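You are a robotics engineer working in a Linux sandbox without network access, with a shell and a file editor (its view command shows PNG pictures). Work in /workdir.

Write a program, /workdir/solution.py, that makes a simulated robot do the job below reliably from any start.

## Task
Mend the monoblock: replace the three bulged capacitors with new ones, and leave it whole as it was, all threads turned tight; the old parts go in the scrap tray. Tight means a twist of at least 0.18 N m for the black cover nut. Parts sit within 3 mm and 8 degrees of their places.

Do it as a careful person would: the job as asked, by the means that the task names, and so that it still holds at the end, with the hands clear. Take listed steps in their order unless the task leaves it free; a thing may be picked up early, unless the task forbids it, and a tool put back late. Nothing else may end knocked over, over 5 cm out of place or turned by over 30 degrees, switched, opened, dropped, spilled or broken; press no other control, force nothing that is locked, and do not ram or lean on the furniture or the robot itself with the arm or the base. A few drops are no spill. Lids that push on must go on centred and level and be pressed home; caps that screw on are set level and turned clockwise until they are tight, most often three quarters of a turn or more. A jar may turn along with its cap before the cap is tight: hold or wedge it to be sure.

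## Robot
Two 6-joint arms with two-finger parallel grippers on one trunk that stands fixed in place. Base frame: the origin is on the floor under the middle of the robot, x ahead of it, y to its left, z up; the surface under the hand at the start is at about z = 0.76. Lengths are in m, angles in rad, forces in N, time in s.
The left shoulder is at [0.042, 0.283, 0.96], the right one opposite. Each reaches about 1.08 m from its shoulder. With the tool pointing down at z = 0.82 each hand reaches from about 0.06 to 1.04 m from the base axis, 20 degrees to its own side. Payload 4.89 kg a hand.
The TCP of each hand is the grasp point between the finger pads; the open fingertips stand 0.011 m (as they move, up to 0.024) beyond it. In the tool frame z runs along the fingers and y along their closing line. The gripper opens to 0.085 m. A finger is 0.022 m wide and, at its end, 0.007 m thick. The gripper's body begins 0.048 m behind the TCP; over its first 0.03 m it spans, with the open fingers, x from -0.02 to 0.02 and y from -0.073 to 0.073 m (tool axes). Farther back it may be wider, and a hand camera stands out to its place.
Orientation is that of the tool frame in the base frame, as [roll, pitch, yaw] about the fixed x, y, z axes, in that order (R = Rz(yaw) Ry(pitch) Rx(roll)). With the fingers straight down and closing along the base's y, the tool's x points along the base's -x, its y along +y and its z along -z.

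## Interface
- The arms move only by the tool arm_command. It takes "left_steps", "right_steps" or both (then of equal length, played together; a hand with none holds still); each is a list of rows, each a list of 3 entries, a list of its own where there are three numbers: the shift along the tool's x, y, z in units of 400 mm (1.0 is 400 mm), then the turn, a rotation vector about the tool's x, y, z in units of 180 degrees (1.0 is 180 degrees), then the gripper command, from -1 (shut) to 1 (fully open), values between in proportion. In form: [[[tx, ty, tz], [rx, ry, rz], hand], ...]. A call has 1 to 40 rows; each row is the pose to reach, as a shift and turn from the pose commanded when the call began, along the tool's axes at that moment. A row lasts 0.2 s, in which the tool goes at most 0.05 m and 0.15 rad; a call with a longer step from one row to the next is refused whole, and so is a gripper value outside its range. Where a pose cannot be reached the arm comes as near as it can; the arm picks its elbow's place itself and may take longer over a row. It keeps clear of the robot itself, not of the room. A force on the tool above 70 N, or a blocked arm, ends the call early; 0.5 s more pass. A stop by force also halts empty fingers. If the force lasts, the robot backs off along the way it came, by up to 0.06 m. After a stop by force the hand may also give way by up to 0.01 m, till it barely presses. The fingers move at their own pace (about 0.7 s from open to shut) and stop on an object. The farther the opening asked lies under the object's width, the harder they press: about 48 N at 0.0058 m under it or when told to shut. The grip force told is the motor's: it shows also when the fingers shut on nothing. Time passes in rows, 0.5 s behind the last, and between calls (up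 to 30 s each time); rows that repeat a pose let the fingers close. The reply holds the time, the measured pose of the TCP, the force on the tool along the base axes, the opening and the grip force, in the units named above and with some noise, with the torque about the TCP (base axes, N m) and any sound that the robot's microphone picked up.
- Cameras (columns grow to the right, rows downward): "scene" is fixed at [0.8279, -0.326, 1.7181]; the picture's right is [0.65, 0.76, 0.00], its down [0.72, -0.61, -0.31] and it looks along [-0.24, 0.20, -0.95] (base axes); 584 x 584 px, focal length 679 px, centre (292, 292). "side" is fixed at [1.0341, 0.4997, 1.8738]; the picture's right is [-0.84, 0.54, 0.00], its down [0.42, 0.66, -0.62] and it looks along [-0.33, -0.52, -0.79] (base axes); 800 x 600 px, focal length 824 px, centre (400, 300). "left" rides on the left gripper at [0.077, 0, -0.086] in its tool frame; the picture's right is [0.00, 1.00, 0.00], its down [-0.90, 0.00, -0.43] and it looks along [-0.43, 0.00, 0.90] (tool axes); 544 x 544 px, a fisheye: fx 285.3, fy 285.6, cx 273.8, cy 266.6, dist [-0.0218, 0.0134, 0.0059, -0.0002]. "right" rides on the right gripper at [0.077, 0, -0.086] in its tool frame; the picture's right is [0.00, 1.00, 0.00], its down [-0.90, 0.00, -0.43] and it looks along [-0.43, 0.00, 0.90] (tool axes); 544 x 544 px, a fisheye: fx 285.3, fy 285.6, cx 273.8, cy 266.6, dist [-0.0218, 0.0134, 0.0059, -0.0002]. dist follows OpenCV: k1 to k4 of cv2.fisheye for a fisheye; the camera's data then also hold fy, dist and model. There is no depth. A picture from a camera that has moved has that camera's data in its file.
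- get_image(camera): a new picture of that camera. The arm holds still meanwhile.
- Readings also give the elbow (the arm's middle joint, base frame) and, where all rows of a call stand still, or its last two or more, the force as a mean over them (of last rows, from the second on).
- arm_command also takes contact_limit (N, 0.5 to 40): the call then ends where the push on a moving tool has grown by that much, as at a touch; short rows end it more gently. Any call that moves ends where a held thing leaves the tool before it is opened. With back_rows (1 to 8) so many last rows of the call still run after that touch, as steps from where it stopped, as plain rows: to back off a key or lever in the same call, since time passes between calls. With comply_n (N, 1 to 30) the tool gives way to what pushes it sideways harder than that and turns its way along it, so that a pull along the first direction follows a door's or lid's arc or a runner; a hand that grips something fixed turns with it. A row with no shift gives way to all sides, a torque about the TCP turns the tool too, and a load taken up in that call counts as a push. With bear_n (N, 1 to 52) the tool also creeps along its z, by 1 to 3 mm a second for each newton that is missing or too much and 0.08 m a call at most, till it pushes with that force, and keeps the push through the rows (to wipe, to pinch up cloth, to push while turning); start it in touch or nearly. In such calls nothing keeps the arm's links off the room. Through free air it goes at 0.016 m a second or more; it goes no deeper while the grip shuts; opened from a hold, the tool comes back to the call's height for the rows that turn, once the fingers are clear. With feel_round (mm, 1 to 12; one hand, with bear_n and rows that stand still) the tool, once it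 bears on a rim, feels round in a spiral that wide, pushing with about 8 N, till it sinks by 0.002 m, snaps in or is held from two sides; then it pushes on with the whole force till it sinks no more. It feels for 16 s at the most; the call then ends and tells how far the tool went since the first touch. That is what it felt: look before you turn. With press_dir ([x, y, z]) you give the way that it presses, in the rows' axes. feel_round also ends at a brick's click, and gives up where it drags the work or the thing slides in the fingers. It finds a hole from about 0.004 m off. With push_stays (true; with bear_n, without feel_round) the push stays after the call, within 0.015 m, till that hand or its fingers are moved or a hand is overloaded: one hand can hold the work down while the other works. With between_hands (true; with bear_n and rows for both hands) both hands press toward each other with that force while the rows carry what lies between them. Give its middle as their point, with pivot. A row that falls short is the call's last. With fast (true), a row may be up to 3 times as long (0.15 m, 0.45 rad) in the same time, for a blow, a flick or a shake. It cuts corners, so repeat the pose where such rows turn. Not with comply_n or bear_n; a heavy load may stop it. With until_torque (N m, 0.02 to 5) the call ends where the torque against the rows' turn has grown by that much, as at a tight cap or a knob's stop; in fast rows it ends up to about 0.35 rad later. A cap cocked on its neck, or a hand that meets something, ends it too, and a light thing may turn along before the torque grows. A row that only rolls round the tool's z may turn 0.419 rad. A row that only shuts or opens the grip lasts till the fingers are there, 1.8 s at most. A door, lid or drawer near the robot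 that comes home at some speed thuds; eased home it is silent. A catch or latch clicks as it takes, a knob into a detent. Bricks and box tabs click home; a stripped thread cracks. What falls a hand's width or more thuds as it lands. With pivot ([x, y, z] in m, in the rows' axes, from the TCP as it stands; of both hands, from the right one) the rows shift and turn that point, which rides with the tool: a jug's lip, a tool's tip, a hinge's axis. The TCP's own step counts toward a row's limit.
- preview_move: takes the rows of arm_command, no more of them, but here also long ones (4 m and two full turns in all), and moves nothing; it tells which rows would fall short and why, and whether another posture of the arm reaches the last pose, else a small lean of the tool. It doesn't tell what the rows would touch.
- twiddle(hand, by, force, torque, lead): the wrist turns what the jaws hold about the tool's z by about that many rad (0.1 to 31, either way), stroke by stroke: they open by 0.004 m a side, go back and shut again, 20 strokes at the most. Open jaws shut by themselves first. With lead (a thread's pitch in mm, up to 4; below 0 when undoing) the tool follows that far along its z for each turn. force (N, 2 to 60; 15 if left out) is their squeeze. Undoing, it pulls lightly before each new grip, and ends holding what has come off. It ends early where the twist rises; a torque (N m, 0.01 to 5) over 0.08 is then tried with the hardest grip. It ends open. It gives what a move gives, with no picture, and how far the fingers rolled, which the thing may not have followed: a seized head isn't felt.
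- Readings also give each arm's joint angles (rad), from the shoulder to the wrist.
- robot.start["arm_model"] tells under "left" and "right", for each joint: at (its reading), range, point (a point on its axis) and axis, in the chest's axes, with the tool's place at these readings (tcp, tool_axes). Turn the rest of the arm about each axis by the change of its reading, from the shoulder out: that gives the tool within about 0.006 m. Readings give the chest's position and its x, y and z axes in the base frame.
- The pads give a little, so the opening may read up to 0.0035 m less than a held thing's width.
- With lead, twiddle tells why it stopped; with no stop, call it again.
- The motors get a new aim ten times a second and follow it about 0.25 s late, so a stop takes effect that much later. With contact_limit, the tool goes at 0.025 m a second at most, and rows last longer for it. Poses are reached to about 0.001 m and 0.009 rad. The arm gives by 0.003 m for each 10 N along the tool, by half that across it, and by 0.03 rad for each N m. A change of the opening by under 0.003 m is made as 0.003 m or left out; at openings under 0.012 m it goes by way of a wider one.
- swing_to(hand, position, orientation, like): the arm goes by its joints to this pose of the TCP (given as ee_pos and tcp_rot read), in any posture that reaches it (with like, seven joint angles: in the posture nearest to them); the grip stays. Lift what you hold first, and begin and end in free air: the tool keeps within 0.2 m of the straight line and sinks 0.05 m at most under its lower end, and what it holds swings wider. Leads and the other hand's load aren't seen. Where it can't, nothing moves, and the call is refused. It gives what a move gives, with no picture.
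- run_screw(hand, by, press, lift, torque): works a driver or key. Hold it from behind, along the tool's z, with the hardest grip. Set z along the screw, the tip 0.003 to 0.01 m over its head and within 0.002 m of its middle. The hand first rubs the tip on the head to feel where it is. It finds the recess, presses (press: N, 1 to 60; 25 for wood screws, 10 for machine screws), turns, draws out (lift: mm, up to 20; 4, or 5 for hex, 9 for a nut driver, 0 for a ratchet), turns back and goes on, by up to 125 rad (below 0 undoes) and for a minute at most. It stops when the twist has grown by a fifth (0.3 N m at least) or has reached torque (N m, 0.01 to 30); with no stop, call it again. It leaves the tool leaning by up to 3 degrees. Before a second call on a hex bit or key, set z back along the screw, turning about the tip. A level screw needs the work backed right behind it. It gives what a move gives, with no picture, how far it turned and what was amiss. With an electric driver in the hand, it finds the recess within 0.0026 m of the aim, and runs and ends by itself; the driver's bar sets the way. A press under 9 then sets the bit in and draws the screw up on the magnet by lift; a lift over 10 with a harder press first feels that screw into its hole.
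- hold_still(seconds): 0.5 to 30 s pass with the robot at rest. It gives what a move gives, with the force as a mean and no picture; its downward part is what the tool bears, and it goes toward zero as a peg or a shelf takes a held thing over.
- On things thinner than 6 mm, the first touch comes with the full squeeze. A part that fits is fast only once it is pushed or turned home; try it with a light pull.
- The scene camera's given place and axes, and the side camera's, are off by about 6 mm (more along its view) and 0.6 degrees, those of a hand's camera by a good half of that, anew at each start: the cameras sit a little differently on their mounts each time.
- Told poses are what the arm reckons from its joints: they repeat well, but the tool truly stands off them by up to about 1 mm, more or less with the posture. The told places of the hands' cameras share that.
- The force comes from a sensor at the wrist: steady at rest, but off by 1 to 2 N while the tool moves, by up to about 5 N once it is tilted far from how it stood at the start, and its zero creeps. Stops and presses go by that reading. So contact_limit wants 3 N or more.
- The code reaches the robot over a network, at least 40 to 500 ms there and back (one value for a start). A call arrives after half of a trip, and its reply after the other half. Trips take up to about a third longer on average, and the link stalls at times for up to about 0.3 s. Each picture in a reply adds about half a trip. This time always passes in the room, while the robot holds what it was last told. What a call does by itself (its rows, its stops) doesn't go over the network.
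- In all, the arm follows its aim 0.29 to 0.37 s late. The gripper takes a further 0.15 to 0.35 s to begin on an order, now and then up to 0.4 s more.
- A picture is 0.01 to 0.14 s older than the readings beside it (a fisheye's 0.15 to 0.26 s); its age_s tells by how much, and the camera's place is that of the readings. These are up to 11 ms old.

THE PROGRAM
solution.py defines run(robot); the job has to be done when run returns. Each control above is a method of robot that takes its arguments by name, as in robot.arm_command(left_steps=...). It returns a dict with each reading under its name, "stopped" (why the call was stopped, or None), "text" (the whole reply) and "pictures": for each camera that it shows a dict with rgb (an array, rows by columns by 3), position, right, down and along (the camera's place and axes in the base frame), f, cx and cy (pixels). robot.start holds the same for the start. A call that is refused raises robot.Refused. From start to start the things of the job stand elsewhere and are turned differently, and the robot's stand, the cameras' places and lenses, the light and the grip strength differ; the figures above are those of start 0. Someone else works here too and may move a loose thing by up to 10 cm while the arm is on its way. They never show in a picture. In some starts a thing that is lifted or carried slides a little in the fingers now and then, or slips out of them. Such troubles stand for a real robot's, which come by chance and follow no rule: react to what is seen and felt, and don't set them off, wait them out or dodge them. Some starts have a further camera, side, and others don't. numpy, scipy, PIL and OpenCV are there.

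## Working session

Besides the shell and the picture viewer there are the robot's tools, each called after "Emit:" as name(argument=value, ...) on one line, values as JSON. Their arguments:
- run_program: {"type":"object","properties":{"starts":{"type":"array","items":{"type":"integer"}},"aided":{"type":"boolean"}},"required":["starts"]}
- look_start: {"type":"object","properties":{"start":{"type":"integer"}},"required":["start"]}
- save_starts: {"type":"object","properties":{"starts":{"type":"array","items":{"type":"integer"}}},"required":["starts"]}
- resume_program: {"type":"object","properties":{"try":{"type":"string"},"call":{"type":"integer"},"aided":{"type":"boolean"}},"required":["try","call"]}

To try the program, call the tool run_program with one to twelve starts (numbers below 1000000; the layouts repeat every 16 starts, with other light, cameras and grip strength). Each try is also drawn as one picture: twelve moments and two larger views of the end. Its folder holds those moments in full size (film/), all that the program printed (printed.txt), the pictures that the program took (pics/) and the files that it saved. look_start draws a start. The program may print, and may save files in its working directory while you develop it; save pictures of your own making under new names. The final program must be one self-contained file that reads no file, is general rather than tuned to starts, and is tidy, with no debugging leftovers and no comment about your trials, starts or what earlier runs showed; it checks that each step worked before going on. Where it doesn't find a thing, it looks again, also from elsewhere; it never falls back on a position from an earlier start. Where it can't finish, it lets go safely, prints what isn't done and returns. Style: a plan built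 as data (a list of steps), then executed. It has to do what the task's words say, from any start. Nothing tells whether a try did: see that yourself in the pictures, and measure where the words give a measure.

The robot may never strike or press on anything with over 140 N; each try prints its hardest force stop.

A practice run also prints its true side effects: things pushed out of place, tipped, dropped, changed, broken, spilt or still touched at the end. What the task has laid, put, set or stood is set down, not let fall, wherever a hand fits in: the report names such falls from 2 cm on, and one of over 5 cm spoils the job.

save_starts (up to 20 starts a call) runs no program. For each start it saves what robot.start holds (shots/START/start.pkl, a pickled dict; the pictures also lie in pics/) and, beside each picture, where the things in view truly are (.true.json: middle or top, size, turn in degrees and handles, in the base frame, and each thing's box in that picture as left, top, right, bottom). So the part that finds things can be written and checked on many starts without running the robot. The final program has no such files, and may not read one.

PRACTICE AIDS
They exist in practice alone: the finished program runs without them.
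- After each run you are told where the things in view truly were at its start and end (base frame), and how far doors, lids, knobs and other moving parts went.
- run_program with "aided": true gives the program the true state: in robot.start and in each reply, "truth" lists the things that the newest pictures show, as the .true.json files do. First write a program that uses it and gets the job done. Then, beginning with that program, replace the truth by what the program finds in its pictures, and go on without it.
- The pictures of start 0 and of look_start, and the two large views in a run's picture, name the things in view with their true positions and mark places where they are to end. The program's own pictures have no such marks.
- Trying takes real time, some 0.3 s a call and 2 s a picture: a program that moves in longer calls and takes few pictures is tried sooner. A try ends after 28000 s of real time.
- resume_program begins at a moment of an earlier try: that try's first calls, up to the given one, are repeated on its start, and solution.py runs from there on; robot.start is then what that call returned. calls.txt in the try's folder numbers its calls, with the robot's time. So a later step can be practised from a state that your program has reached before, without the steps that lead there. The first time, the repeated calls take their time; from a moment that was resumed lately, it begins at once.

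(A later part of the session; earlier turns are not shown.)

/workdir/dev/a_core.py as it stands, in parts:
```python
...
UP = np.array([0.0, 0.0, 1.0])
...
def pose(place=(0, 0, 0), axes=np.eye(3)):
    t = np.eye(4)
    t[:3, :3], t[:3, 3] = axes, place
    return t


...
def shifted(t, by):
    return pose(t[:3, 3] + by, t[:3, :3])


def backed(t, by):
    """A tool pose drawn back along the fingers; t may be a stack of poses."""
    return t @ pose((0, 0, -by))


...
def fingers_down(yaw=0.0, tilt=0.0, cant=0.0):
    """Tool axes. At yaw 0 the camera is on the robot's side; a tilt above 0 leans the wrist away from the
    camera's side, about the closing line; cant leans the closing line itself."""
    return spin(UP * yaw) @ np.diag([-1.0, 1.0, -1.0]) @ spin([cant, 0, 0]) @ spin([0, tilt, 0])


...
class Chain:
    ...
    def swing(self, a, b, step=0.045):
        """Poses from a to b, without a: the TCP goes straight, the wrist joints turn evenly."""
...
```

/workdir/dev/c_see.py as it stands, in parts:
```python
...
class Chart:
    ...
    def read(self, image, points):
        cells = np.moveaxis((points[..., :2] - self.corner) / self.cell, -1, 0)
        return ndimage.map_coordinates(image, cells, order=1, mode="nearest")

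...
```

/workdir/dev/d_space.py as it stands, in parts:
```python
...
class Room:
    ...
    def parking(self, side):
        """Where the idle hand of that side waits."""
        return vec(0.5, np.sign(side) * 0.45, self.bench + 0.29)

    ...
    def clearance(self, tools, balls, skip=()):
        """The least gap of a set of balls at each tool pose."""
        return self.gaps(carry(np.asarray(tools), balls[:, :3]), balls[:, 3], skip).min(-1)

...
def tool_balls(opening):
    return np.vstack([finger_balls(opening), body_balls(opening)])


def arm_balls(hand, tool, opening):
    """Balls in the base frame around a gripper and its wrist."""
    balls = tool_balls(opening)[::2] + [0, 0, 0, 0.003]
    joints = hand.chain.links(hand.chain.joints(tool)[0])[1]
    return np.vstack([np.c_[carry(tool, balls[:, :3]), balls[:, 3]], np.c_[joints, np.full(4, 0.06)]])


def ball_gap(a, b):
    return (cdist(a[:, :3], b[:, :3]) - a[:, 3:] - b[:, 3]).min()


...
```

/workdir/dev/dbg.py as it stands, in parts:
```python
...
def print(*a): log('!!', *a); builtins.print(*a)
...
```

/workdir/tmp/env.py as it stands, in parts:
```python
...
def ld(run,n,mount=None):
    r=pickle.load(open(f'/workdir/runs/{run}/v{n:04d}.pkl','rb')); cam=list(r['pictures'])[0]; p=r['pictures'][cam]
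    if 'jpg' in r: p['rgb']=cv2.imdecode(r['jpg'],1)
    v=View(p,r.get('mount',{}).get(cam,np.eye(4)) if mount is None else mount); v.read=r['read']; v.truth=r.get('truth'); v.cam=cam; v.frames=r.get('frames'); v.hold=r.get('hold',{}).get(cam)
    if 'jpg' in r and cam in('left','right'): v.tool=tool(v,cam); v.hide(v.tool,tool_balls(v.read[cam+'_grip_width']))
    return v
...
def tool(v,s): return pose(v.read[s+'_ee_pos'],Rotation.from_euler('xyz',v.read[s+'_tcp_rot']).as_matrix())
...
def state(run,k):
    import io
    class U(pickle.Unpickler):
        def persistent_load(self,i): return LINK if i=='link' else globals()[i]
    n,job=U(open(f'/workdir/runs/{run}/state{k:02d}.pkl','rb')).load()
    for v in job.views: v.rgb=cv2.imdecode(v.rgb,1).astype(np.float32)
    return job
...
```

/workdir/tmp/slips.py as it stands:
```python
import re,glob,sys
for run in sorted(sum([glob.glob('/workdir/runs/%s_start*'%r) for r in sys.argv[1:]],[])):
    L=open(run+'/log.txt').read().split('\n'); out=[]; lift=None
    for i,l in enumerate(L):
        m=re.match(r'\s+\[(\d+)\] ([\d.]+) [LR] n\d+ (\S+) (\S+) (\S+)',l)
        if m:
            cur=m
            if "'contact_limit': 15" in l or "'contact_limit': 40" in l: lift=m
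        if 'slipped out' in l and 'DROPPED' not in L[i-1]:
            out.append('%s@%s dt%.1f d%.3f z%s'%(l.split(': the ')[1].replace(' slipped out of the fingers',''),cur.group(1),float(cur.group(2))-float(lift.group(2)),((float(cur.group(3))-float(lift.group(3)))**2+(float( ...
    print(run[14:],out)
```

Emit:
run_program(starts=[32,33,35,36,37,40,41,43,46,47], aided=true)

```text
start 32: the program ran to its end; ended at 1626 s after 884 calls; force stops 0; side effects: none; picture: runs/027_start32/film.png
truly, at the start (base frame, m): finned cover middle [0.738, -0.01, 0.835], turned -90.0 degrees; new capacitor middle [0.645, -0.253, 0.784], turned 47.0 degrees; new capacitor middle [0.845, -0.189, 0.778], turned -49.0 degrees; new capacitor middle [0.646, -0.161, 0.784], turned 46.0 degrees; black cover nut middle [0.738, 0.073, 0.855], turned -90.0 degrees; black cover nut middle [0.738, -0.093, 0.855], turned -90.0 degrees; scrap tray top [0.723, -0.342, 0.776], turned -90.0 degrees; scrap tray middle [0.723, -0.342, 0.784], turned -90.0 degrees; monoblock chassis middle [0.738, -0.006, 0.813], turned -90.0 degrees; teal job board middle [0.708, -0.03, 0.772], turned -90.0 degrees; sponge middle [0.9, -0.32, 0.776]
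truly, at the end (base frame, m): finned cover middle [0.738, -0.011, 0.835], turned -91.0 degrees; new capacitor middle [0.76, 0.031, 0.805], turned -91.0 degrees; new capacitor middle [0.759, -0.053, 0.806], turned -91.0 degrees; new capacitor middle [0.759, -0.011, 0.805], turned -91.0 degrees; black cover nut middle [0.739, 0.072, 0.855], turned 43.0 degrees; black cover nut middle [0.736, -0.094, 0.855], turned 96.0 degrees; bulged capacitor middle [0.769, -0.323, 0.789], turned -180.0 degrees; bulged capacitor middle [0.671, -0.361, 0.789], turned 158.0 degrees; bulged capacitor middle [0.7, -0.364, 0.789], turned 148.0 degrees; scrap tray top [0.723, -0.342, 0.776], turned -90.0 degrees; scrap tray middle [0.723, -0.342, 0.784], turned -90.0 degrees
fit a new capacitor: a new capacitor does not sit home
LEFT 0 t 1625.5

start 33: the program ran to its end; ended at 1607 s after 929 calls; force stops 0; side effects: none; picture: runs/027_start33/film.png
truly, at the start (base frame, m): finned cover middle [0.738, -0.06, 0.835], turned -90.0 degrees; new capacitor middle [0.641, -0.3, 0.784], turned 63.0 degrees; new capacitor middle [0.84, -0.198, 0.772], turned -6.0 degrees; new capacitor middle [0.644, 0.015, 0.784], turned 39.0 degrees; black cover nut middle [0.738, 0.023, 0.855], turned -90.0 degrees; black cover nut middle [0.738, -0.143, 0.855], turned -90.0 degrees; scrap tray top [0.723, -0.392, 0.776], turned -90.0 degrees; scrap tray middle [0.723, -0.392, 0.784], turned -90.0 degrees; monoblock chassis middle [0.738, -0.057, 0.813], turned -90.0 degrees; teal job board middle [0.708, -0.08, 0.772], turned -90.0 degrees
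truly, at the end (base frame, m): finned cover middle [0.74, -0.06, 0.835], turned -91.0 degrees; new capacitor middle [0.762, -0.061, 0.805], turned -90.0 degrees; new capacitor middle [0.763, -0.019, 0.805], turned -90.0 degrees; new capacitor middle [0.762, -0.103, 0.806], turned -90.0 degrees; black cover nut middle [0.741, 0.022, 0.855], turned -98.0 degrees; black cover nut middle [0.74, -0.144, 0.855], turned 36.0 degrees; bulged capacitor middle [0.679, -0.419, 0.789], turned 180.0 degrees; bulged capacitor middle [0.716, -0.416, 0.789], turned -146.0 degrees; bulged capacitor middle [0.77, -0.392, 0.794], turned -180.0 degrees; scrap tray top [0.723, -0.393, 0.776], turned -90.0 degrees; scrap tray middle [0.723, -0.393, 0.784], turned -90.0 degrees; blue plastic tray lid middle [0.587, 0.675, 0.702], turned -87.0 degrees
screw a cover nut tight: a cover nut does not take its thread
LEFT 0 t 1607.3

start 35: the program ran to its end; ended at 1507 s after 753 calls; force stops 0; side effects: none; picture: runs/027_start35/film.png
truly, at the start (base frame, m): finned cover middle [0.788, -0.01, 0.835], turned -90.0 degrees; new capacitor middle [0.73, -0.142, 0.785], turned 73.0 degrees; new capacitor middle [0.673, -0.082, 0.785], turned 21.0 degrees; new capacitor middle [0.691, -0.247, 0.785], turned -57.0 degrees; black cover nut middle [0.788, 0.073, 0.855], turned -90.0 degrees; black cover nut middle [0.788, -0.093, 0.855], turned -90.0 degrees; scrap tray top [0.773, -0.342, 0.776], turned -90.0 degrees; scrap tray middle [0.773, -0.342, 0.784], turned -90.0 degrees; monoblock chassis middle [0.788, -0.007, 0.813], turned -90.0 degrees; teal job board middle [0.758, -0.03, 0.772], turned -90.0 degrees
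truly, at the end (base frame, m): finned cover middle [0.788, -0.01, 0.835], turned -91.0 degrees; new capacitor middle [0.81, -0.01, 0.806], turned -90.0 degrees; new capacitor middle [0.81, -0.053, 0.806], turned -90.0 degrees; new capacitor middle [0.81, 0.032, 0.806], turned -90.0 degrees; black cover nut middle [0.788, 0.073, 0.855], turned 111.0 degrees; black cover nut middle [0.788, -0.093, 0.855], turned 85.0 degrees; bulged capacitor middle [0.819, -0.321, 0.789], turned 179.0 degrees; bulged capacitor middle [0.732, -0.318, 0.789], turned -179.0 degrees; bulged capacitor middle [0.773, -0.323, 0.789], turned -179.0 degrees; scrap tray top [0.773, -0.342, 0.776], turned -90.0 degrees; scrap tray middle [0.773, -0.342, 0.784], turned -90.0 degrees
LEFT 0 t 1507.1

start 36: the program ran to its end; ended at 1700 s after 830 calls; force stops 0; side effects: none; picture: runs/027_start36/film.png
truly, at the start (base frame, m): finned cover middle [0.838, -0.01, 0.835], turned -90.0 degrees; new capacitor middle [0.732, -0.107, 0.784], turned 112.0 degrees; new capacitor middle [0.709, -0.171, 0.784], turned 89.0 degrees; new capacitor middle [0.899, -0.144, 0.784], turned 29.0 degrees; black cover nut middle [0.838, 0.073, 0.855], turned -90.0 degrees; black cover nut middle [0.838, -0.093, 0.855], turned -90.0 degrees; scrap tray top [0.823, -0.342, 0.776], turned -90.0 degrees; scrap tray middle [0.823, -0.342, 0.784], turned -90.0 degrees
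truly, at the end (base frame, m): finned cover middle [0.839, -0.012, 0.835], turned -91.0 degrees; new capacitor middle [0.861, -0.011, 0.806], turned -91.0 degrees; new capacitor middle [0.862, 0.03, 0.805], turned -91.0 degrees; new capacitor middle [0.861, -0.053, 0.806], turned -91.0 degrees; black cover nut middle [0.84, 0.072, 0.855], turned 52.0 degrees; black cover nut middle [0.838, -0.094, 0.855], turned 35.0 degrees; bulged capacitor middle [0.782, -0.352, 0.789], turned -165.0 degrees; bulged capacitor middle [0.863, -0.317, 0.789], turned 178.0 degrees; bulged capacitor middle [0.822, -0.343, 0.794], turned -180.0 degrees; scrap tray top [0.823, -0.343, 0.776], turned -90.0 degrees; scrap tray middle [0.823, -0.343, 0.784], turned -90.0 degrees
fit a new capacitor: the new capacitor is no longer where it was
LEFT 0 t 1699.8

start 37: the program ran to its end; ended at 1661 s after 851 calls; force stops 0; side effects: none; picture: runs/027_start37/film.png
truly, at the start (base frame, m): finned cover middle [0.788, -0.06, 0.835], turned -90.0 degrees; new capacitor middle [0.765, -0.2, 0.784], turned 46.0 degrees; new capacitor middle [0.7, -0.312, 0.784], turned 103.0 degrees; new capacitor middle [0.844, -0.225, 0.784], turned 112.0 degrees; black cover nut middle [0.788, 0.023, 0.855], turned -90.0 degrees; black cover nut middle [0.788, -0.143, 0.855], turned -90.0 degrees; scrap tray top [0.773, -0.392, 0.776], turned -90.0 degrees; scrap tray middle [0.773, -0.392, 0.784], turned -90.0 degrees; sponge middle [0.95, -0.37, 0.776]; block battery middle [0.92, -0.202, 0.768], turned -80.0 degrees; teal job board middle [0.758, -0.08, 0.772], turned -90.0 degrees; monoblock chassis middle [0.788, -0.057, 0.813], turned -90.0 degrees; block battery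 middle [0.979, -0.222, 0.768], turned -110.0 degrees; yellow wiping cloth middle [0.99, -0.559, 0.761], its own corners [[0.899, -0.501, 0.761], [0.9, -0.505, 0.763], [1.06, -0.483, 0.762], [1.059, -0.481, 0.761]], 52% lying open; insulating tape middle [0.94, -0.1, 0.769], turned -90.0 degrees
truly, at the end (base frame, m): finned cover middle [0.788, -0.062, 0.835], turned -91.0 degrees; new capacitor middle [0.81, -0.103, 0.805], turned -91.0 degrees; new capacitor middle [0.811, -0.019, 0.805], turned -91.0 degrees; new capacitor middle [0.81, -0.061, 0.805], turned -91.0 degrees; black cover nut middle [0.789, 0.022, 0.855], turned 55.0 degrees; black cover nut middle [0.787, -0.144, 0.855], turned 14.0 degrees; bulged capacitor middle [0.724, -0.409, 0.789], turned 180.0 degrees; bulged capacitor middle [0.806, -0.368, 0.789], turned -178.0 degrees; bulged capacitor middle [0.746, -0.367, 0.789], turned -179.0 degrees; scrap tray top [0.773, -0.393, 0.776], turned -90.0 degrees; scrap tray middle [0.773, -0.393, 0.784], turned -90.0 degrees; blue plastic tray lid middle [0.637, 0.675, 0.702], turned -87.0 degrees
LEFT 0 t 1661.1

start 40: the program ran to its end; ended at 1530 s after 824 calls; force stops 0; side effects: none; picture: runs/027_start40/film.png
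truly, at the start (base frame, m): finned cover middle [0.788, -0.06, 0.835], turned -90.0 degrees; new capacitor middle [0.711, -0.192, 0.784], turned 91.0 degrees; new capacitor middle [0.896, -0.021, 0.772], turned -106.0 degrees; new capacitor middle [0.696, -0.273, 0.785], turned 13.0 degrees; black cover nut middle [0.788, 0.023, 0.855], turned -90.0 degrees; black cover nut middle [0.788, -0.143, 0.855], turned -90.0 degrees; scrap tray top [0.773, -0.392, 0.776], turned -90.0 degrees; scrap tray middle [0.773, -0.392, 0.784], turned -90.0 degrees; monoblock chassis middle [0.788, -0.057, 0.813], turned -90.0 degrees; teal job board middle [0.758, -0.08, 0.772], turned -90.0 degrees
truly, at the end (base frame, m): finned cover middle [0.788, -0.059, 0.835], turned -91.0 degrees; new capacitor middle [0.81, -0.018, 0.806], turned -90.0 degrees; new capacitor middle [0.81, -0.102, 0.805], turned -90.0 degrees; new capacitor middle [0.81, -0.06, 0.805], turned -90.0 degrees; black cover nut middle [0.788, 0.023, 0.855], turned 86.0 degrees; black cover nut middle [0.788, -0.143, 0.855], turned 2.0 degrees; bulged capacitor middle [0.817, -0.418, 0.789], turned 179.0 degrees; bulged capacitor middle [0.737, -0.367, 0.789], turned -179.0 degrees; bulged capacitor middle [0.78, -0.418, 0.789], turned 179.0 degrees; scrap tray top [0.773, -0.392, 0.776], turned -90.0 degrees; scrap tray middle [0.773, -0.392, 0.784], turned -90.0 degrees; blue plastic tray lid middle [0.637, 0.675, 0.702], turned -87.0 degrees
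LEFT 0 t 1529.4

start 41: the program ran to its end; ended at 1662 s after 761 calls; force stops 0; side effects: ca nut0 on the floor; picture: runs/027_start41/film.png
truly, at the start (base frame, m): finned cover middle [0.688, -0.06, 0.835], turned -90.0 degrees; new capacitor middle [0.767, -0.327, 0.785], turned 175.0 degrees; new capacitor middle [0.793, -0.14, 0.772], turned 122.0 degrees; new capacitor middle [0.678, -0.29, 0.784], turned -17.0 degrees; black cover nut middle [0.688, 0.023, 0.855], turned -90.0 degrees; black cover nut middle [0.688, -0.143, 0.855], turned -90.0 degrees; scrap tray top [0.647, -0.373, 0.776], turned -91.0 degrees; scrap tray middle [0.647, -0.373, 0.784], turned -91.0 degrees; monoblock chassis middle [0.688, -0.057, 0.813], turned -90.0 degrees; teal job board middle [0.658, -0.08, 0.772], turned -90.0 degrees; cross screwdriver middle [0.89, 0.14, 0.775], turned -6.0 degrees
truly, at the end (base frame, m): finned cover middle [0.689, -0.06, 0.835], turned -90.0 degrees; new capacitor middle [0.71, -0.018, 0.805], turned -90.0 degrees; new capacitor middle [0.71, -0.102, 0.806], turned -90.0 degrees; new capacitor middle [0.71, -0.06, 0.806], turned -90.0 degrees; black cover nut middle [0.253, -0.809, 0.012], turned 129.0 degrees; black cover nut middle [0.578, -0.17, 0.779], turned -149.0 degrees; bulged capacitor middle [0.6, -0.353, 0.789], turned 180.0 degrees; bulged capacitor middle [0.698, -0.351, 0.788], turned 154.0 degrees; bulged capacitor middle [0.646, -0.372, 0.794], turned 179.0 degrees; scrap tray top [0.648, -0.373, 0.776], turned -91.0 degrees; scrap tray middle [0.648, -0.373, 0.784], turned -91.0 degrees; monoblock chassis middle [0.688, -0.056, 0.813], turned -90.0 degrees; teal job board middle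 [0.658, -0.08, 0.772], turned -90.0 degrees; flat screwdriver middle [0.9, 0.085, 0.775], turned 5.0 degrees; cross screwdriver middle [0.89, 0.14, 0.775], turned -6.0 degrees; insulating tape middle [0.84, -0.1, 0.769], turned -90.0 degrees
screw a cover nut tight: the cover nut slipped out of the fingers
screw a cover nut tight: the cover nut is not to be seen
screw a cover nut tight: the cover nut is not to be seen
screw a cover nut tight: the cover nut is not to be seen
screw a cover nut tight: the cover nut is not to be seen
screw a cover nut tight: the cover nut is not to be seen
LEFT 3 t 1661.1

start 43: the program ran to its end; ended at 717 s after 395 calls; force stops 0; side effects: none; picture: runs/027_start43/film.png
truly, at the start (base frame, m): finned cover middle [0.888, -0.11, 0.835], turned -90.0 degrees; new capacitor middle [0.986, -0.2, 0.778], turned -106.0 degrees; new capacitor middle [0.779, -0.14, 0.784], turned -10.0 degrees; new capacitor middle [0.787, -0.297, 0.784], turned 14.0 degrees; black cover nut middle [0.888, -0.027, 0.855], turned -90.0 degrees; black cover nut middle [0.888, -0.193, 0.855], turned -90.0 degrees; scrap tray top [0.873, -0.442, 0.776], turned -90.0 degrees
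truly, at the end (base frame, m): clamp bar middle [0.809, 0.088, 0.78], turned -90.0 degrees; finned cover middle [0.868, -0.621, 0.793], turned 180.0 degrees; new capacitor middle [0.986, -0.2, 0.778], turned -106.0 degrees; new capacitor middle [0.78, -0.141, 0.785], turned -10.0 degrees; new capacitor middle [0.787, -0.297, 0.785], turned 14.0 degrees; black cover nut middle [0.769, 0.029, 0.779], turned -97.0 degrees; black cover nut middle [0.767, -0.221, 0.779], turned -146.0 degrees; bulged capacitor middle [0.827, -0.443, 0.794], turned -180.0 degrees; bulged capacitor middle [0.889, -0.109, 0.807], turned -87.0 degrees; bulged capacitor middle [0.91, -0.153, 0.806], turned -90.0 degrees; scrap tray top [0.873, -0.443, 0.776], turned -90.0 degrees; monoblock chassis middle [0.887, -0.107, 0.813], turned -90.0 degrees; teal job board middle [0.858, -0.131, 0.772], turned -90.0 degrees; insulating tape middle [1.04, -0.15, 0.769], turned -90.0 degrees; block battery middle [1.02, -0.252, 0.768], turned -80.0 degrees; pliers middle [1.09, -0.058, 0.768], turned -10.0 degrees
pull a bulged capacitor and scrap it: there is no clear way for the arm
pull a bulged capacitor and scrap it: there is no clear way for the arm
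pull a bulged capacitor and scrap it: there is no clear way for the arm
let go: there is no clear way for the arm
let go: there is no clear way for the arm
let go: there is no clear way for the arm
pull a bulged capacitor and scrap it: there is no clear way for the arm
pull a bulged capacitor and scrap it: there is no clear way for the arm
pull a bulged capacitor and scrap it: there is no clear way for the arm
LEFT 10 t 716.8

start 46: the program ran to its end; ended at 2355 s after 1246 calls; force stops 0; side effects: none; picture: runs/027_start46/film.png
truly, at the start (base frame, m): finned cover middle [0.788, -0.06, 0.835], turned -90.0 degrees; new capacitor middle [0.832, -0.184, 0.785], turned 52.0 degrees; new capacitor middle [0.845, -0.282, 0.785], turned 158.0 degrees; new capacitor middle [0.896, 0.012, 0.772], turned 160.0 degrees; black cover nut middle [0.788, 0.023, 0.855], turned -90.0 degrees; black cover nut middle [0.788, -0.143, 0.855], turned -90.0 degrees; scrap tray top [0.773, -0.392, 0.776], turned -90.0 degrees; scrap tray middle [0.773, -0.392, 0.784], turned -90.0 degrees; teal job board middle [0.758, -0.08, 0.772], turned -90.0 degrees; monoblock chassis middle [0.788, -0.057, 0.813], turned -90.0 degrees
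truly, at the end (base frame, m): finned cover middle [0.789, -0.061, 0.835], turned -90.0 degrees; new capacitor middle [0.811, -0.018, 0.805], turned -90.0 degrees; new capacitor middle [0.811, -0.102, 0.805], turned -90.0 degrees; new capacitor middle [0.811, -0.061, 0.806], turned -90.0 degrees; black cover nut middle [0.789, 0.022, 0.855], turned 67.0 degrees; black cover nut middle [0.789, -0.144, 0.855], turned 135.0 degrees; bulged capacitor middle [0.819, -0.37, 0.789], turned 176.0 degrees; bulged capacitor middle [0.734, -0.366, 0.789], turned -179.0 degrees; bulged capacitor middle [0.772, -0.413, 0.792], turned 179.0 degrees; scrap tray top [0.773, -0.392, 0.776], turned -90.0 degrees; scrap tray middle [0.773, -0.392, 0.784], turned -90.0 degrees
fit a new capacitor: the new capacitor slipped out of the fingers
fit a new capacitor: the new capacitor slipped out of the fingers
LEFT 0 t 2355.0

start 47: the program ran to its end; ended at 1500 s after 833 calls; force stops 0; side effects: none; picture: runs/027_start47/film.png
truly, at the start (base frame, m): finned cover middle [0.738, -0.01, 0.835], turned -90.0 degrees; new capacitor middle [0.779, 0.152, 0.785], turned -40.0 degrees; new capacitor middle [0.621, -0.05, 0.785], turned 23.0 degrees; new capacitor middle [0.601, -0.219, 0.784], turned 81.0 degrees; black cover nut middle [0.738, 0.073, 0.855], turned -90.0 degrees; black cover nut middle [0.738, -0.093, 0.855], turned -90.0 degrees; scrap tray top [0.724, -0.327, 0.776], turned 91.0 degrees; monoblock chassis middle [0.738, -0.007, 0.813], turned -90.0 degrees; teal job board middle [0.708, -0.03, 0.772], turned -90.0 degrees; scrap tray middle [0.724, -0.327, 0.784], turned 91.0 degrees; cross screwdriver middle [0.94, 0.19, 0.775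], turned -6.0 degrees
truly, at the end (base frame, m): finned cover middle [0.739, -0.01, 0.835], turned -90.0 degrees; new capacitor middle [0.76, -0.052, 0.806], turned -90.0 degrees; new capacitor middle [0.76, -0.01, 0.805], turned -90.0 degrees; new capacitor middle [0.761, 0.032, 0.805], turned -90.0 degrees; black cover nut middle [0.739, 0.073, 0.855], turned -92.0 degrees; black cover nut middle [0.738, -0.093, 0.855], turned 77.0 degrees; bulged capacitor middle [0.776, -0.306, 0.789], turned 176.0 degrees; bulged capacitor middle [0.75, -0.309, 0.789], turned -4.0 degrees; bulged capacitor middle [0.685, -0.353, 0.789], turned -180.0 degrees; scrap tray top [0.724, -0.327, 0.776], turned 91.0 degrees; scrap tray middle [0.724, -0.327, 0.784], turned 91.0 degrees
unscrew a cover nut: the cover nut slipped out of the fingers
LEFT 0 t 1500.0
```

```bash
cd /workdir; for s in 32 33 41 43 46 47; do echo "-- $s"; grep -E '^==|^!!' runs/027_start$s/log.txt | grep -B1 -E '^!!' | cut -c1-120 | head -12; done; python3 tmp/slips.py 027; cat tmp/lg.sh
```

```text
-- 32
== step 11 fit a new capacitor call 485 wall 1311
!! fit a new capacitor: a new capacitor does not sit home
--
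== step 16 take the hands clear call 883 wall 2454
!! LEFT 0 t 1625.5
-- 33
== step 14 screw a cover nut tight call 639 wall 1672
!! screw a cover nut tight: a cover nut does not take its thread
--
== step 16 take the hands clear call 928 wall 2609
!! LEFT 0 t 1607.3
-- 41
== step 14 screw a cover nut tight call 646 wall 1902
!! screw a cover nut tight: the cover nut slipped out of the fingers
!! screw a cover nut tight: the cover nut is not to be seen
!! screw a cover nut tight: the cover nut is not to be seen
!! screw a cover nut tight: the cover nut is not to be seen
!! screw a cover nut tight: the cover nut is not to be seen
!! screw a cover nut tight: the cover nut is not to be seen
!! LEFT 3 t 1661.1
-- 43
== step 7 pull a bulged capacitor and scrap it call 310 wall 976
!! pull a bulged capacitor and scrap it: there is no clear way for the arm
!! pull a bulged capacitor and scrap it: there is no clear way for the arm
!! pull a bulged capacitor and scrap it: there is no clear way for the arm
!! let go: there is no clear way for the arm
!! let go: there is no clear way for the arm
!! let go: there is no clear way for the arm
!! pull a bulged capacitor and scrap it: there is no clear way for the arm
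!! pull a bulged capacitor and scrap it: there is no clear way for the arm
!! pull a bulged capacitor and scrap it: there is no clear way for the arm
!! LEFT 10 t 716.8
-- 46
== step 10 fit a new capacitor call 664 wall 1776
!! fit a new capacitor: the new capacitor slipped out of the fingers
!! fit a new capacitor: the new capacitor slipped out of the fingers
--
== step 16 take the hands clear call 1245 wall 3103
!! LEFT 0 t 2355.0
-- 47
== step 2 unscrew a cover nut call 38 wall 277
!! unscrew a cover nut: the cover nut slipped out of the fingers
--
== step 16 take the hands clear call 832 wall 2279
!! LEFT 0 t 1500.0
027_start32 []
027_start33 []
027_start35 []
027_start36 []
027_start37 []
027_start40 []
027_start41 ['cover nut@668 dt2.7 d0.013 z0.8917']
027_start43 []
027_start46 ['new capacitor@707 dt5.7 d0.133 z0.8387', 'new capacitor@760 dt2.0 d0.012 z0.8311']
027_start47 ['cover nut@85 dt1.3 d0.000 z0.8994']
#!/bin/bash
# lg.sh run from to  (compact log)
awk -v a=$2 -v b=$3 '{ if (match($0,/^   \[[0-9]+\]/)) { n=substr($0,5,RLENGTH-5)+0 } if (n>=a && n<=b) print }' /workdir/runs/$1/log.txt | grep -v '\] pic' | sed -E "s/^ +//; s/\['contact_limit'/[cl/; s/'contact_limit'/cl/; s/\[.stopped in row ([0-9]+) \([a-z]+ hand\): (.{0,40}).*/STOP\1 \2/; s/ z\[[-0. ]*1\.\]//g" | cut -c1-${4:-150}
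```

```bash
cd /workdir && bash tmp/lg.sh 027_start41 646 672 190; echo; bash tmp/lg.sh 027_start43 310 396 150
```

```text
[646] 1402.9 L n3 0.6877 -0.0607 0.9176 y1.566 F -0.5 0.2 0.0 Tz -0.03 w 0.0238 0.1  
== step 14 screw a cover nut tight call 646 wall 1902
nut_work cover nut<0.5677 0.0703 0.7720 y-90.1> -> (left 0.0000 2.8000) 
[647] 1405.6 L n3 0.6878 0.0228 0.9001 y1.433 F -0.7 -0.4 0.7 Tz -0.01 w 0.0851 0.0  
[649] 1408.6 L n6 0.6878 0.0228 0.9003 y-0.564 F -0.3 -0.3 0.3 Tz -0.03 w 0.0851 0.1  
[651] 1411.6 L n6 0.6879 0.0226 0.9002 y-2.566 F 0.1 0.2 0.1 Tz -0.02 w 0.0851 0.1  
locate left cover<0.6883 -0.0595 0.8022 y-0.3> [0.    0.083 0.053] ->  
[653] 1414.8 L n6 0.5672 0.0705 0.8601 y-2.601 F -0.4 -0.1 1.0 Tz -0.02 w 0.0851 0.0  
[655] 1417.8 L n6 0.5674 0.0703 0.8600 y-0.601 F -0.3 -0.1 1.5 Tz -0.03 w 0.0851 0.1  
[657] 1420.8 L n6 0.5674 0.0701 0.8600 y1.395 F -0.5 -1.0 0.2 Tz -0.02 w 0.0851 0.0  
locate left cover nut<0.5676 0.0709 0.7717 y-90.1> ->  
choose cover nut<0.5676 0.0709 0.7717 y-90.1> arr24 arr24 -> (left <0.0000 0.0000 0.0277 y-150.0> 0.0370) cpu 0.1
[659] 1428.2 L n24 0.5676 0.0704 0.8391 y-1.049 F -0.6 -0.3 1.2 Tz -0.01 w 0.0376 0.1  
sight cover nut<0.5676 0.0709 0.7717 y-90.1> -> <0.5679 0.0710 0.7717 y-90.1> m0.88
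[661] 1430.8 L n2 0.5678 0.0702 0.8217 y-1.049 F -1.1 0.6 0.4 Tz -0.02 w 0.0376 0.0 {cl: 5} 
[662] 1432.4 L n2 0.5674 0.0718 0.8206 y-1.049 F -0.7 -0.2 0.4 Tz -0.02 w 0.0376 0.0  
[663] 1434.0 L n2 0.5675 0.0703 0.8217 y-1.049 F -0.2 -0.3 0.8 Tz -0.03 w 0.0376 0.1  
[664] 1435.5 L n2 0.5682 0.0714 0.8216 y-1.049 F -0.6 -0.4 0.3 Tz -0.03 w 0.0376 0.2  
[665] 1438.2 L n8 0.5678 0.0716 0.7999 y-1.049 F -0.5 0.2 1.2 Tz -0.02 w 0.0376 0.0 {cl: 4.0} 
[666] 1440.1 L n1 0.5675 0.0713 0.7988 y-1.049 F 0.0 -0.5 1.5 Tz -0.02 w 0.0241 25.3  
[667] 1442.2 L n5 0.5675 0.0712 0.8184 y-1.049 F -0.6 -0.4 0.4 Tz -0.03 w 0.0241 24.6 {cl: 15} 
[668] 1444.9 L n30 0.5795 0.0663 0.8917 y-0.716 F -0.4 0.2 0.4 Tz -0.03 w 0.0168 0.0  ['heard: thud', 'stopped in row 7 (left hand): the held thing left the tool; the commanded pose is now t
!! screw a cover nut tight: the cover nut slipped out of the fingers
[669] 1446.2 L n1 0.5795 0.0663 0.8917 y-0.718 F -0.6 0.3 0.5 Tz -0.03 w 0.0168 0.2  ['heard: thud, thud']
[670] 1447.9 L n1 0.5795 0.0663 0.8917 y-0.718 F -0.4 0.0 0.3 Tz -0.02 w 0.0248 0.1  
[671] 1450.2 L n6 0.5794 0.0662 0.9217 y-0.718 F -0.5 -0.5 0.4 Tz -0.02 w 0.0248 0.0 {cl: 15} 
[672] 1454.4 L n15 0.5799 0.0662 0.9387 y-2.598 F -0.8 0.0 -0.1 Tz -0.05 w 0.0851 0.0  

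locate right scrap tray<0.8728 -0.4419 0.7737 y0.2> ->  
contents -> arr131 
== step 7 pull a bulged capacitor and scrap it call 310 wall 976
[311] 586.1 R n2 0.8729 -0.4409 0.8685 y-2.021 F -0.4 0.3 0.1 Tz 0.01 w 0.0851 0.0  
[313] 588.1 R n6 0.8730 -0.4410 0.8687 y-0.020 F -0.1 -0.1 -0.1 Tz 0.01 w 0.0851 0.1  
[315] 590.1 R n6 0.8729 -0.4409 0.8684 y1.978 F -0.2 -0.1 -0.2 Tz 0.0 w 0.0851 0.0  
locate right scrap tray<0.8728 -0.4418 0.7738 y-0.0> ->  
contents -> arr126 
[317] 593.3 R n9 0.9074 -0.1093 0.8859 y2.353 F -0.3 -0.5 0.0 Tz 0.01 w 0.0851 0.1  
[319] 595.4 R n6 0.9077 -0.1096 0.8858 y0.356 F -0.4 0.0 0.0 Tz 0.02 w 0.0851 0.1  
[321] 597.4 R n6 0.9072 -0.1095 0.8858 y-1.648 F 0.0 -0.4 -0.3 Tz 0.01 w 0.0851 0.1  
locate right chassis<0.8873 -0.1103 0.7734 y0.0> [0.022 0.    0.052] ->  
[323] 607.6 R n29 0.9092 -0.1132 0.8678 y2.100 F -0.8 0.1 0.3 Tz 0.0 w 0.0371 0.0  
sight chassis<0.8873 -0.1103 0.7734 y0.0> -> <0.8869 -0.1097 0.7734 y0.0> m0.59
[325] 608.9 R n2 0.9116 -0.1131 0.8664 y2.098 F -0.9 0.2 0.3 Tz 0.0 w 0.0371 0.0  
[326] 610.2 R n2 0.9112 -0.1121 0.8491 y2.098 F -0.6 -0.1 0.3 Tz 0.01 w 0.0371 0.0 {cl: 5} 
[327] 611.3 R n2 0.9112 -0.1132 0.8486 y2.098 F -0.5 0.3 0.0 Tz 0.01 w 0.0371 0.1  
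[328] 612.4 R n2 0.9111 -0.1132 0.8485 y2.098 F -0.3 0.2 0.1 Tz 0.01 w 0.0371 0.1  
[329] 613.4 R n2 0.9103 -0.1122 0.8487 y2.098 F -0.4 -0.3 -0.3 Tz 0.0 w 0.0371 0.0  
[330] 615.7 R n8 0.9098 -0.1113 0.8277 y2.098 F -0.5 -0.2 0.6 Tz 0.02 w 0.0371 0.1 {cl: 4.0} 
[331] 617.0 R n1 0.9101 -0.1109 0.8279 y2.099 F 0.0 0.4 0.7 Tz 0.02 w 0.0248 28.3  
!! pull a bulged capacitor and scrap it: there is no clear way for the arm
[332] 618.5 R n1 0.9101 -0.1110 0.8279 y2.099 F -0.1 -0.2 0.6 Tz 0.03 w 0.0248 28.0  
[333] 619.8 R n1 0.9101 -0.1103 0.8277 y2.099 F -0.3 -0.4 0.6 Tz 0.01 w 0.0336 0.0  
[334] 621.7 R n6 0.9107 -0.1124 0.8582 y2.099 F -0.5 -0.3 -0.3 Tz -0.01 w 0.0336 0.0 {cl: 15} 
[335] 622.6 L n1 0.5020 0.4521 1.0518 y0.000 F -0.3 0.3 0.5 Tz -0.02 w 0.0 28.6  
[336] 623.8 L n1 0.5020 0.4521 1.0517 y0.000 F -0.3 0.3 0.5 Tz -0.02 w 0.008 0.0  
[337] 625.7 L n6 0.5020 0.4521 1.0811 y0.000 F 0.2 0.1 0.5 Tz -0.04 w 0.008 0.1 {cl: 15} 
[338] 629.0 R n13 0.8738 -0.4418 0.8681 y1.981 F -0.3 0.0 0.4 Tz 0.01 w 0.0851 0.1  
[340] 631.0 R n6 0.8738 -0.4413 0.8679 y-0.025 F -0.6 -0.2 0.2 Tz 0.01 w 0.0851 0.0  
[342] 633.0 R n6 0.8739 -0.4420 0.8680 y-2.023 F -0.4 0.3 0.0 Tz 0.01 w 0.0851 0.0  
locate right scrap tray<0.8728 -0.4419 0.7739 y0.2> ->  
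contents -> arr129 
[344] 636.3 R n9 0.9091 -0.1101 0.8854 y-1.644 F -0.2 -0.1 0.2 Tz 0.01 w 0.0851 0.0  
[346] 638.3 R n6 0.9092 -0.1102 0.8855 y0.355 F -0.5 0.2 0.3 Tz 0.01 w 0.0851 0.0  
[348] 640.3 R n6 0.9087 -0.1102 0.8855 y2.355 F -0.4 0.2 -0.7 Tz 0.02 w 0.0851 0.0  
locate right chassis<0.8873 -0.1101 0.7729 y0.0> [0.022 0.    0.052] ->  
[350] 644.5 R n3 0.9109 -0.1130 0.8663 y2.096 F -0.2 -0.4 0.2 Tz 0.01 w 0.0371 0.1  
sight chassis<0.8873 -0.1101 0.7729 y0.0> -> <0.8866 -0.1100 0.7729 y0.2> m0.61
[352] 646.1 R n2 0.9105 -0.1117 0.8484 y2.096 F -0.7 -0.1 0.5 Tz 0.01 w 0.0371 0.0 {cl: 5} 
[353] 647.2 R n2 0.9107 -0.1130 0.8485 y2.096 F -0.8 0.1 0.5 Tz 0.0 w 0.0371 0.1  
[354] 649.4 R n8 0.9105 -0.1120 0.8263 y2.096 F -0.4 0.2 0.3 Tz 0.01 w 0.0371 0.1 {cl: 4.0} 
[355] 651.4 R n1 0.9105 -0.1119 0.8267 y2.096 F 3.2 0.7 0.1 Tz 0.01 w 0.0248 28.3  
!! pull a bulged capacitor and scrap it: there is no clear way for the arm
[356] 652.8 R n1 0.9106 -0.1119 0.8267 y2.096 F -0.3 0.2 0.0 Tz 0.01 w 0.0248 27.6  
[357] 654.1 R n1 0.9106 -0.1119 0.8267 y2.096 F -0.6 0.1 0.1 Tz 0.02 w 0.0336 0.1  
[358] 655.9 R n6 0.9116 -0.1138 0.8567 y2.096 F -1.1 -0.1 -0.5 Tz 0.0 w 0.0336 0.0 {cl: 15} 
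[359] 657.4 L n1 0.5033 0.4525 1.0821 y0.000 F -0.1 0.2 1.0 Tz -0.03 w 0.0 29.1  
[360] 658.7 L n1 0.5033 0.4525 1.0821 y0.000 F -0.2 0.4 0.8 Tz -0.03 w 0.008 0.0  
[361] 660.5 L n6 0.5029 0.4526 1.1121 y0.000 F 0.0 0.4 0.5 Tz -0.03 w 0.008 0.1 {cl: 15} 
[362] 663.9 R n13 0.8740 -0.4426 0.8684 y1.976 F -0.9 -0.1 -0.1 Tz 0.02 w 0.0851 0.1  
[364] 665.9 R n6 0.8740 -0.4428 0.8686 y-0.023 F -0.8 -0.2 -0.2 Tz 0.01 w 0.0851 0.0  
[366] 667.9 R n6 0.8740 -0.4430 0.8686 y-2.027 F -0.7 -0.3 0.0 Tz 0.02 w 0.0851 0.0  
locate right scrap tray<0.8729 -0.4419 0.7738 y0.2> ->  
contents -> arr130 
[368] 671.2 R n9 0.9093 -0.1104 0.8851 y-1.644 F -1.0 0.2 -0.5 Tz 0.0 w 0.0851 0.0  
[370] 673.2 R n6 0.9090 -0.1108 0.8856 y0.355 F -0.4 -0.3 -0.8 Tz 0.01 w 0.0851 0.0  
[372] 675.2 R n6 0.9090 -0.1113 0.8845 y2.353 F -0.4 0.2 -0.2 Tz 0.01 w 0.0851 0.0  
locate right chassis<0.8873 -0.1106 0.7734 y0.1> [0.022 0.    0.052] ->  
[374] 680.5 R n3 0.9112 -0.1146 0.8673 y2.105 F -0.7 -0.8 0.1 Tz 0.01 w 0.0368 0.1  
sight chassis<0.8873 -0.1106 0.7734 y0.1> -> <0.8866 -0.1097 0.7734 y0.2> m0.60
[376] 682.2 R n2 0.9108 -0.1137 0.8490 y2.105 F -0.6 -0.1 0.0 Tz 0.01 w 0.0368 0.0 {cl: 5} 
[377] 683.2 R n2 0.9100 -0.1124 0.8489 y2.105 F -0.6 -0.4 -0.1 Tz 0.01 w 0.0368 0.1  
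[378] 684.3 R n2 0.9109 -0.1138 0.8489 y2.105 F -0.5 -0.2 -0.4 Tz 0.01 w 0.0368 0.0  
[379] 685.4 R n2 0.9109 -0.1125 0.8489 y2.105 F -0.5 -0.3 -0.6 Tz 0.01 w 0.0368 0.2  
[380] 687.6 R n8 0.9101 -0.1113 0.8275 y2.105 F -0.6 -0.2 -0.1 Tz 0.01 w 0.0368 0.1 {cl: 4.0} 
[381] 688.9 R n1 0.9101 -0.1114 0.8275 y2.096 F -0.6 0.1 -0.4 Tz 0.02 w 0.0248 27.4  
[382] 692.8 L n16 0.8370 -0.0616 0.8587 y0.004 F 0.8 2.1 0.3 Tz -0.22 w 0.0 29.3  
[383] 694.1 L n3 0.8657 -0.0615 0.8311 y0.004 F 0.7 1.7 -0.2 Tz -0.18 w 0.0 28.6  
[384] 696.4 L n11 0.8659 -0.0615 0.8197 y0.004 F 1.2 1.7 0.9 Tz -0.18 w 0.0 29.1 {cl: 4.0} STOP9 the force on the tool changed by as much
[385] 697.9 L n4 0.8656 -0.0615 0.8196 y0.005 F -1.0 3.8 14.3 Tz -0.23 w 0.0 28.6  
[386] 699.1 L n3 0.8654 -0.0615 0.8195 y0.006 F -2.0 4.7 22.1 Tz -0.22 w 0.0 29.7  
[387] 700.2 L n2 0.8654 -0.0615 0.8193 y0.006 F -2.6 5.3 26.1 Tz -0.25 w 0.0 28.8  
[388] 701.3 L n2 0.8654 -0.0615 0.8192 y0.006 F -2.8 5.5 27.7 Tz -0.26 w 0.0 28.9  
[389] 702.3 L n2 0.8654 -0.0615 0.8192 y0.007 F -3.1 5.5 29.0 Tz -0.23 w 0.0 29.4  
[390] 706.0 R n11 0.9100 -0.1120 0.8489 y2.097 F -0.9 0.2 -0.5 Tz 0.0 w 0.0248 27.9 {cl: 40} ['heard: pop']
[391] 707.5 L n4 0.8374 -0.0627 0.8592 y0.004 F 1.0 1.8 -0.3 Tz -0.2 w 0.0 29.3  
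!! pull a bulged capacitor and scrap it: there is no clear way for the arm
!! let go: there is no clear way for the arm
!! let go: there is no clear way for the arm
!! let go: there is no clear way for the arm
[392] 712.3 R n40 0.9103 -0.1113 0.8330 y2.097 F -1.0 -0.5 -0.5 Tz 0.02 w 0.0248 27.8 {cl: 4.0} STOP10 the force on the tool changed by as much
[393] 714.0 R n1 0.9102 -0.1114 0.8348 y2.097 F -0.6 -0.6 -0.3 Tz 0.01 w 0.0248 27.8  
[394] 715.3 R n1 0.9102 -0.1114 0.8352 y2.097 F -0.8 -0.5 0.2 Tz 0.01 w 0.0365 0.1  
[395] 716.8 R n3 0.9112 -0.1137 0.8749 y2.097 F -0.6 -0.4 -0.3 Tz -0.01 w 0.0365 0.0  
!! pull a bulged capacitor and scrap it: there is no clear way for the arm
!! pull a bulged capacitor and scrap it: there is no clear way for the arm
!! pull a bulged capacitor and scrap it: there is no clear way for the arm
!! LEFT 10 t 716.8
```

```bash
cd /workdir && cat > tmp/t11.py <<'EOF'
exec(open('/workdir/tmp/env.py').read())
job=state('027_start43',7); room=job.room
import re
calls=open('runs/027_start43/calls.txt').read().split('\n')
print([c[:200] for c in calls[388:393]])
v=ld('027_start43',375); R=tool(v,'right'); print(R)
R=pose((0.9100,-0.1120,0.8489),R[:3,:3])
L=pose((0.8374,-0.0627,0.8592),fingers_down(0,-0.8)); print(L)
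a=arm_balls(job.right,R,0.0248); b=arm_balls(job.left,L,0.0)
d=cdist(a[:,:3],b[:,:3])-a[:,3:]-b[:,3]; i,j=np.unravel_index(d.argmin(),d.shape); print(d.min(),i,len(a),a[i],j,b[j])
for z in np.arange(0,0.1,0.012): print(z,ball_gap(a,arm_balls(job.left,shifted(L,UP*z),0.0)), ball_gap(a,arm_balls(job.left,backed(L,z),0.0)))
P=pose(room.parking(1),fingers_down())
for z in (0,0.05,0.1): print([round(ball_gap(a,arm_balls(job.left,t,0.0)),3) for t in job.left.chain.swing(shifted(L,UP*z),P)])
EOF
python3 tmp/t11.py
```

```text
['389 702.3 s arm_command', '390 706.0 s arm_command', '391 707.5 s arm_command', '392 712.3 s arm_command', '393 714.0 s arm_command']
[[ 0.5078 -0.8609 -0.0307  0.9112]
 [-0.8592 -0.5087  0.055  -0.1146]
 [-0.063  -0.0016 -0.998   0.8673]
 [ 0.      0.      0.      1.    ]]
[[-0.6967  0.      0.7174  0.8374]
 [ 0.      1.      0.     -0.0627]
 [-0.7174  0.     -0.6967  0.8592]
 [ 0.      0.      0.      1.    ]]
0.0403973862801153 39 79 [ 0.8895 -0.1116  0.869   0.0105] 17 [ 0.8607 -0.0687  0.8505  0.004 ]
0.0 0.0403973862801153 0.0403973862801153
0.012 0.03760851518473815 0.04334732350748416
0.024 0.03750838095084272 0.04848335219382077
0.036000000000000004 0.034098615411471314 0.055324726781865785
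0.048 0.029426715928100682 0.05836289738054777
0.06 0.024377377194507353 0.056706218795260124
0.07200000000000001 0.015644604025482702 0.05616964071578319
0.084 0.008801930295582072 0.05676733146390557
0.096 0.0070699503742401755 0.05848352389674279
[np.float64(0.074), np.float64(0.099), np.float64(0.124), np.float64(0.152), np.float64(0.182), np.float64(0.211), np.float64(0.243), np.float64(0.277), np.float64(0.313), np.float64(0.351), np.float64(0.389), np.float64(0.428), np.float64(0.469), np.float64(0.51), np.float64(0.551)]
[np.float64(0.056), np.float64(0.084), np.float64(0.115), np.float64(0.146), np.float64(0.18), np.float64(0.216), np.float64(0.254), np.float64(0.294), np.float64(0.335), np.float64(0.377), np.float64(0.419), np.float64(0.463), np.float64(0.507), np.float64(0.551)]
[np.float64(0.036), np.float64(0.063), np.float64(0.096), np.float64(0.133), np.float64(0.171), np.float64(0.21), np.float64(0.251), np.float64(0.292), np.float64(0.334), np.float64(0.376), np.float64(0.419), np.float64(0.463), np.float64(0.507), np.float64(0.551)]
```

```bash
cd /workdir && ls shots/11 shots/11/pics shots/9/pics && python3 -c "
import cv2,glob,numpy as np
ims=[cv2.resize(cv2.imread(f),(584,584)) for s in (11,9,4) for f in sorted(glob.glob(f'shots/{s}/pics/*scene.png'))]
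cv2.imwrite('tmp/a.jpg',np.hstack(ims))"; ls runs/027_start43/film | head -20
```

```text
shots/11:
pics
start.pkl

shots/11/pics:
000_left.json
000_left.png
000_left.true.json
000_right.json
000_right.png
000_right.true.json
000_scene.json
000_scene.png
000_scene.true.json
000_side.json
000_side.png
000_side.true.json

shots/9/pics:
000_left.json
000_left.png
000_left.true.json
000_right.json
000_right.png
000_right.true.json
000_scene.json
000_scene.png
000_scene.true.json
000_side.json
000_side.png
000_side.true.json
00_0s.png
01_21s.png
02_78s.png
03_105s.png
04_132s.png
05_174s.png
06_228s.png
07_291s.png
08_361s.png
09_449s.png
10_590s.png
11_717s.png
```

View /workdir/tmp/a.jpg

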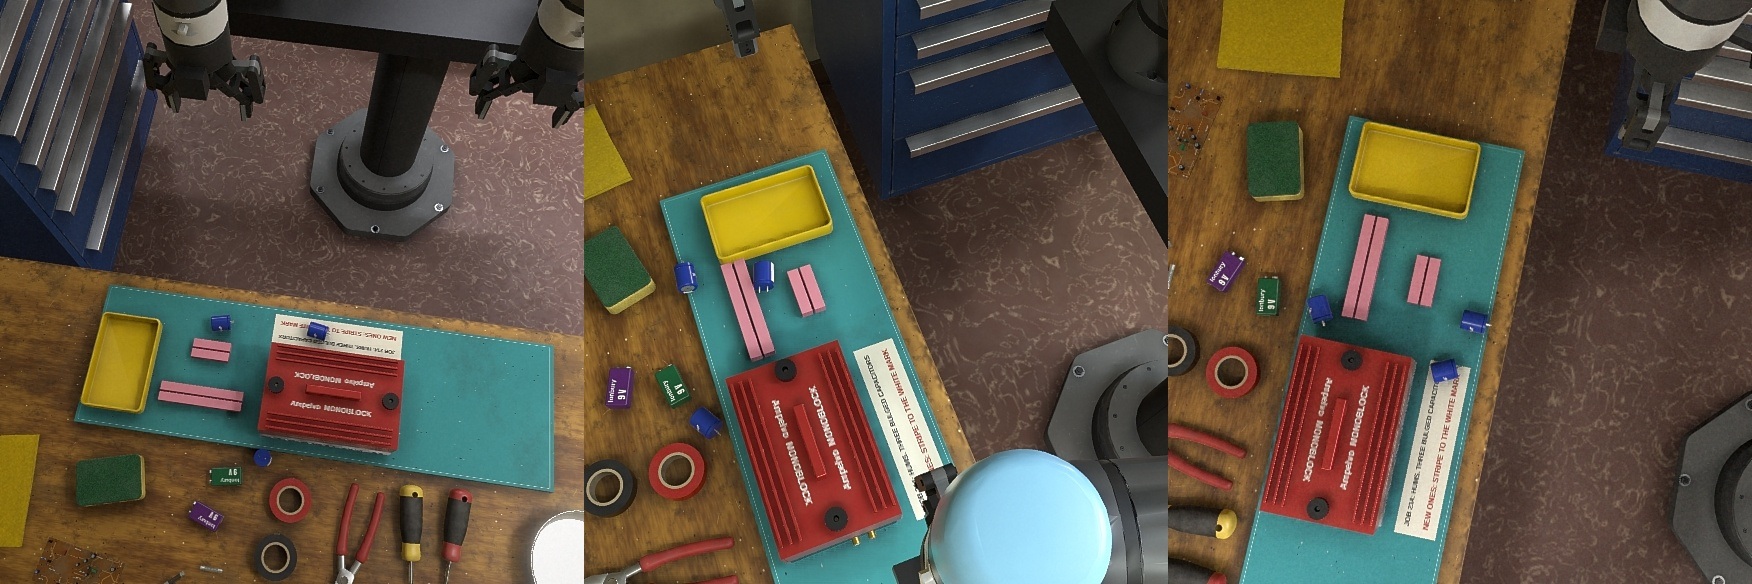

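```bash
cd /workdir && cat >> tmp/t11.py <<'EOF'
print('parking clearance',room.clearance([P],tool_balls(0.0)))
EOF
python3 tmp/t11.py | tail -1; cat tmp/slips.py; for r in 017 018 019 020 022 023 024 027; do python3 tmp/slips.py $r 2>/dev/null | grep -v '\[\]'; done; cat tmp/tr.py
```

```text
parking clearance [-0.0134]
import re,glob,sys
for run in sorted(sum([glob.glob('/workdir/runs/%s_start*'%r) for r in sys.argv[1:]],[])):
    L=open(run+'/log.txt').read().split('\n'); out=[]; lift=None
    for i,l in enumerate(L):
        m=re.match(r'\s+\[(\d+)\] ([\d.]+) [LR] n\d+ (\S+) (\S+) (\S+)',l)
        if m:
            cur=m
            if "'contact_limit': 15" in l or "'contact_limit': 40" in l: lift=m
        if 'slipped out' in l and 'DROPPED' not in L[i-1]:
            out.append('%s@%s dt%.1f d%.3f z%s'%(l.split(': the ')[1].replace(' slipped out of the fingers',''),cur.group(1),float(cur.group(2))-float(lift.group(2)),((float(cur.group(3))-float(lift.group(3)))**2+(float(cur.group(4))-float(lift.group(4)))**2)**.5,cur.group(5)))
    print(run[14:],out)
017_start9 ['cover nut@170 dt3.8 d0.032 z0.9038']
020_start10 ['cover@621 dt0.0 d0.000 z0.8715']
020_start7 ['cover@169 dt0.0 d0.000 z0.9065']
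020_start9 ['cover nut@659 dt2.7 d0.023 z0.8930']
022_start7 ['cover nut@86 dt5.5 d0.121 z0.9048']
027_start41 ['cover nut@668 dt2.7 d0.013 z0.8917']
027_start46 ['new capacitor@707 dt5.7 d0.133 z0.8387', 'new capacitor@760 dt2.0 d0.012 z0.8311']
027_start47 ['cover nut@85 dt1.3 d0.000 z0.8994']
exec(open('/workdir/tmp/env.py').read())
run,name,a,b=sys.argv[1],sys.argv[2],int(sys.argv[3]),int(sys.argv[4]); last=None
for n in nums(run):
    if a<=n<=b:
        r=pickle.load(open(f'/workdir/runs/{run}/v{n:04d}.pkl','rb'))
        s=[(np.round(t.get('centre',t.get('top')),3).tolist(),t.get('turn'),t.get('size')) for t in r.get('truth') or [] if name in t['name']]
        if s!=last: print(n,s)
        last=s
```

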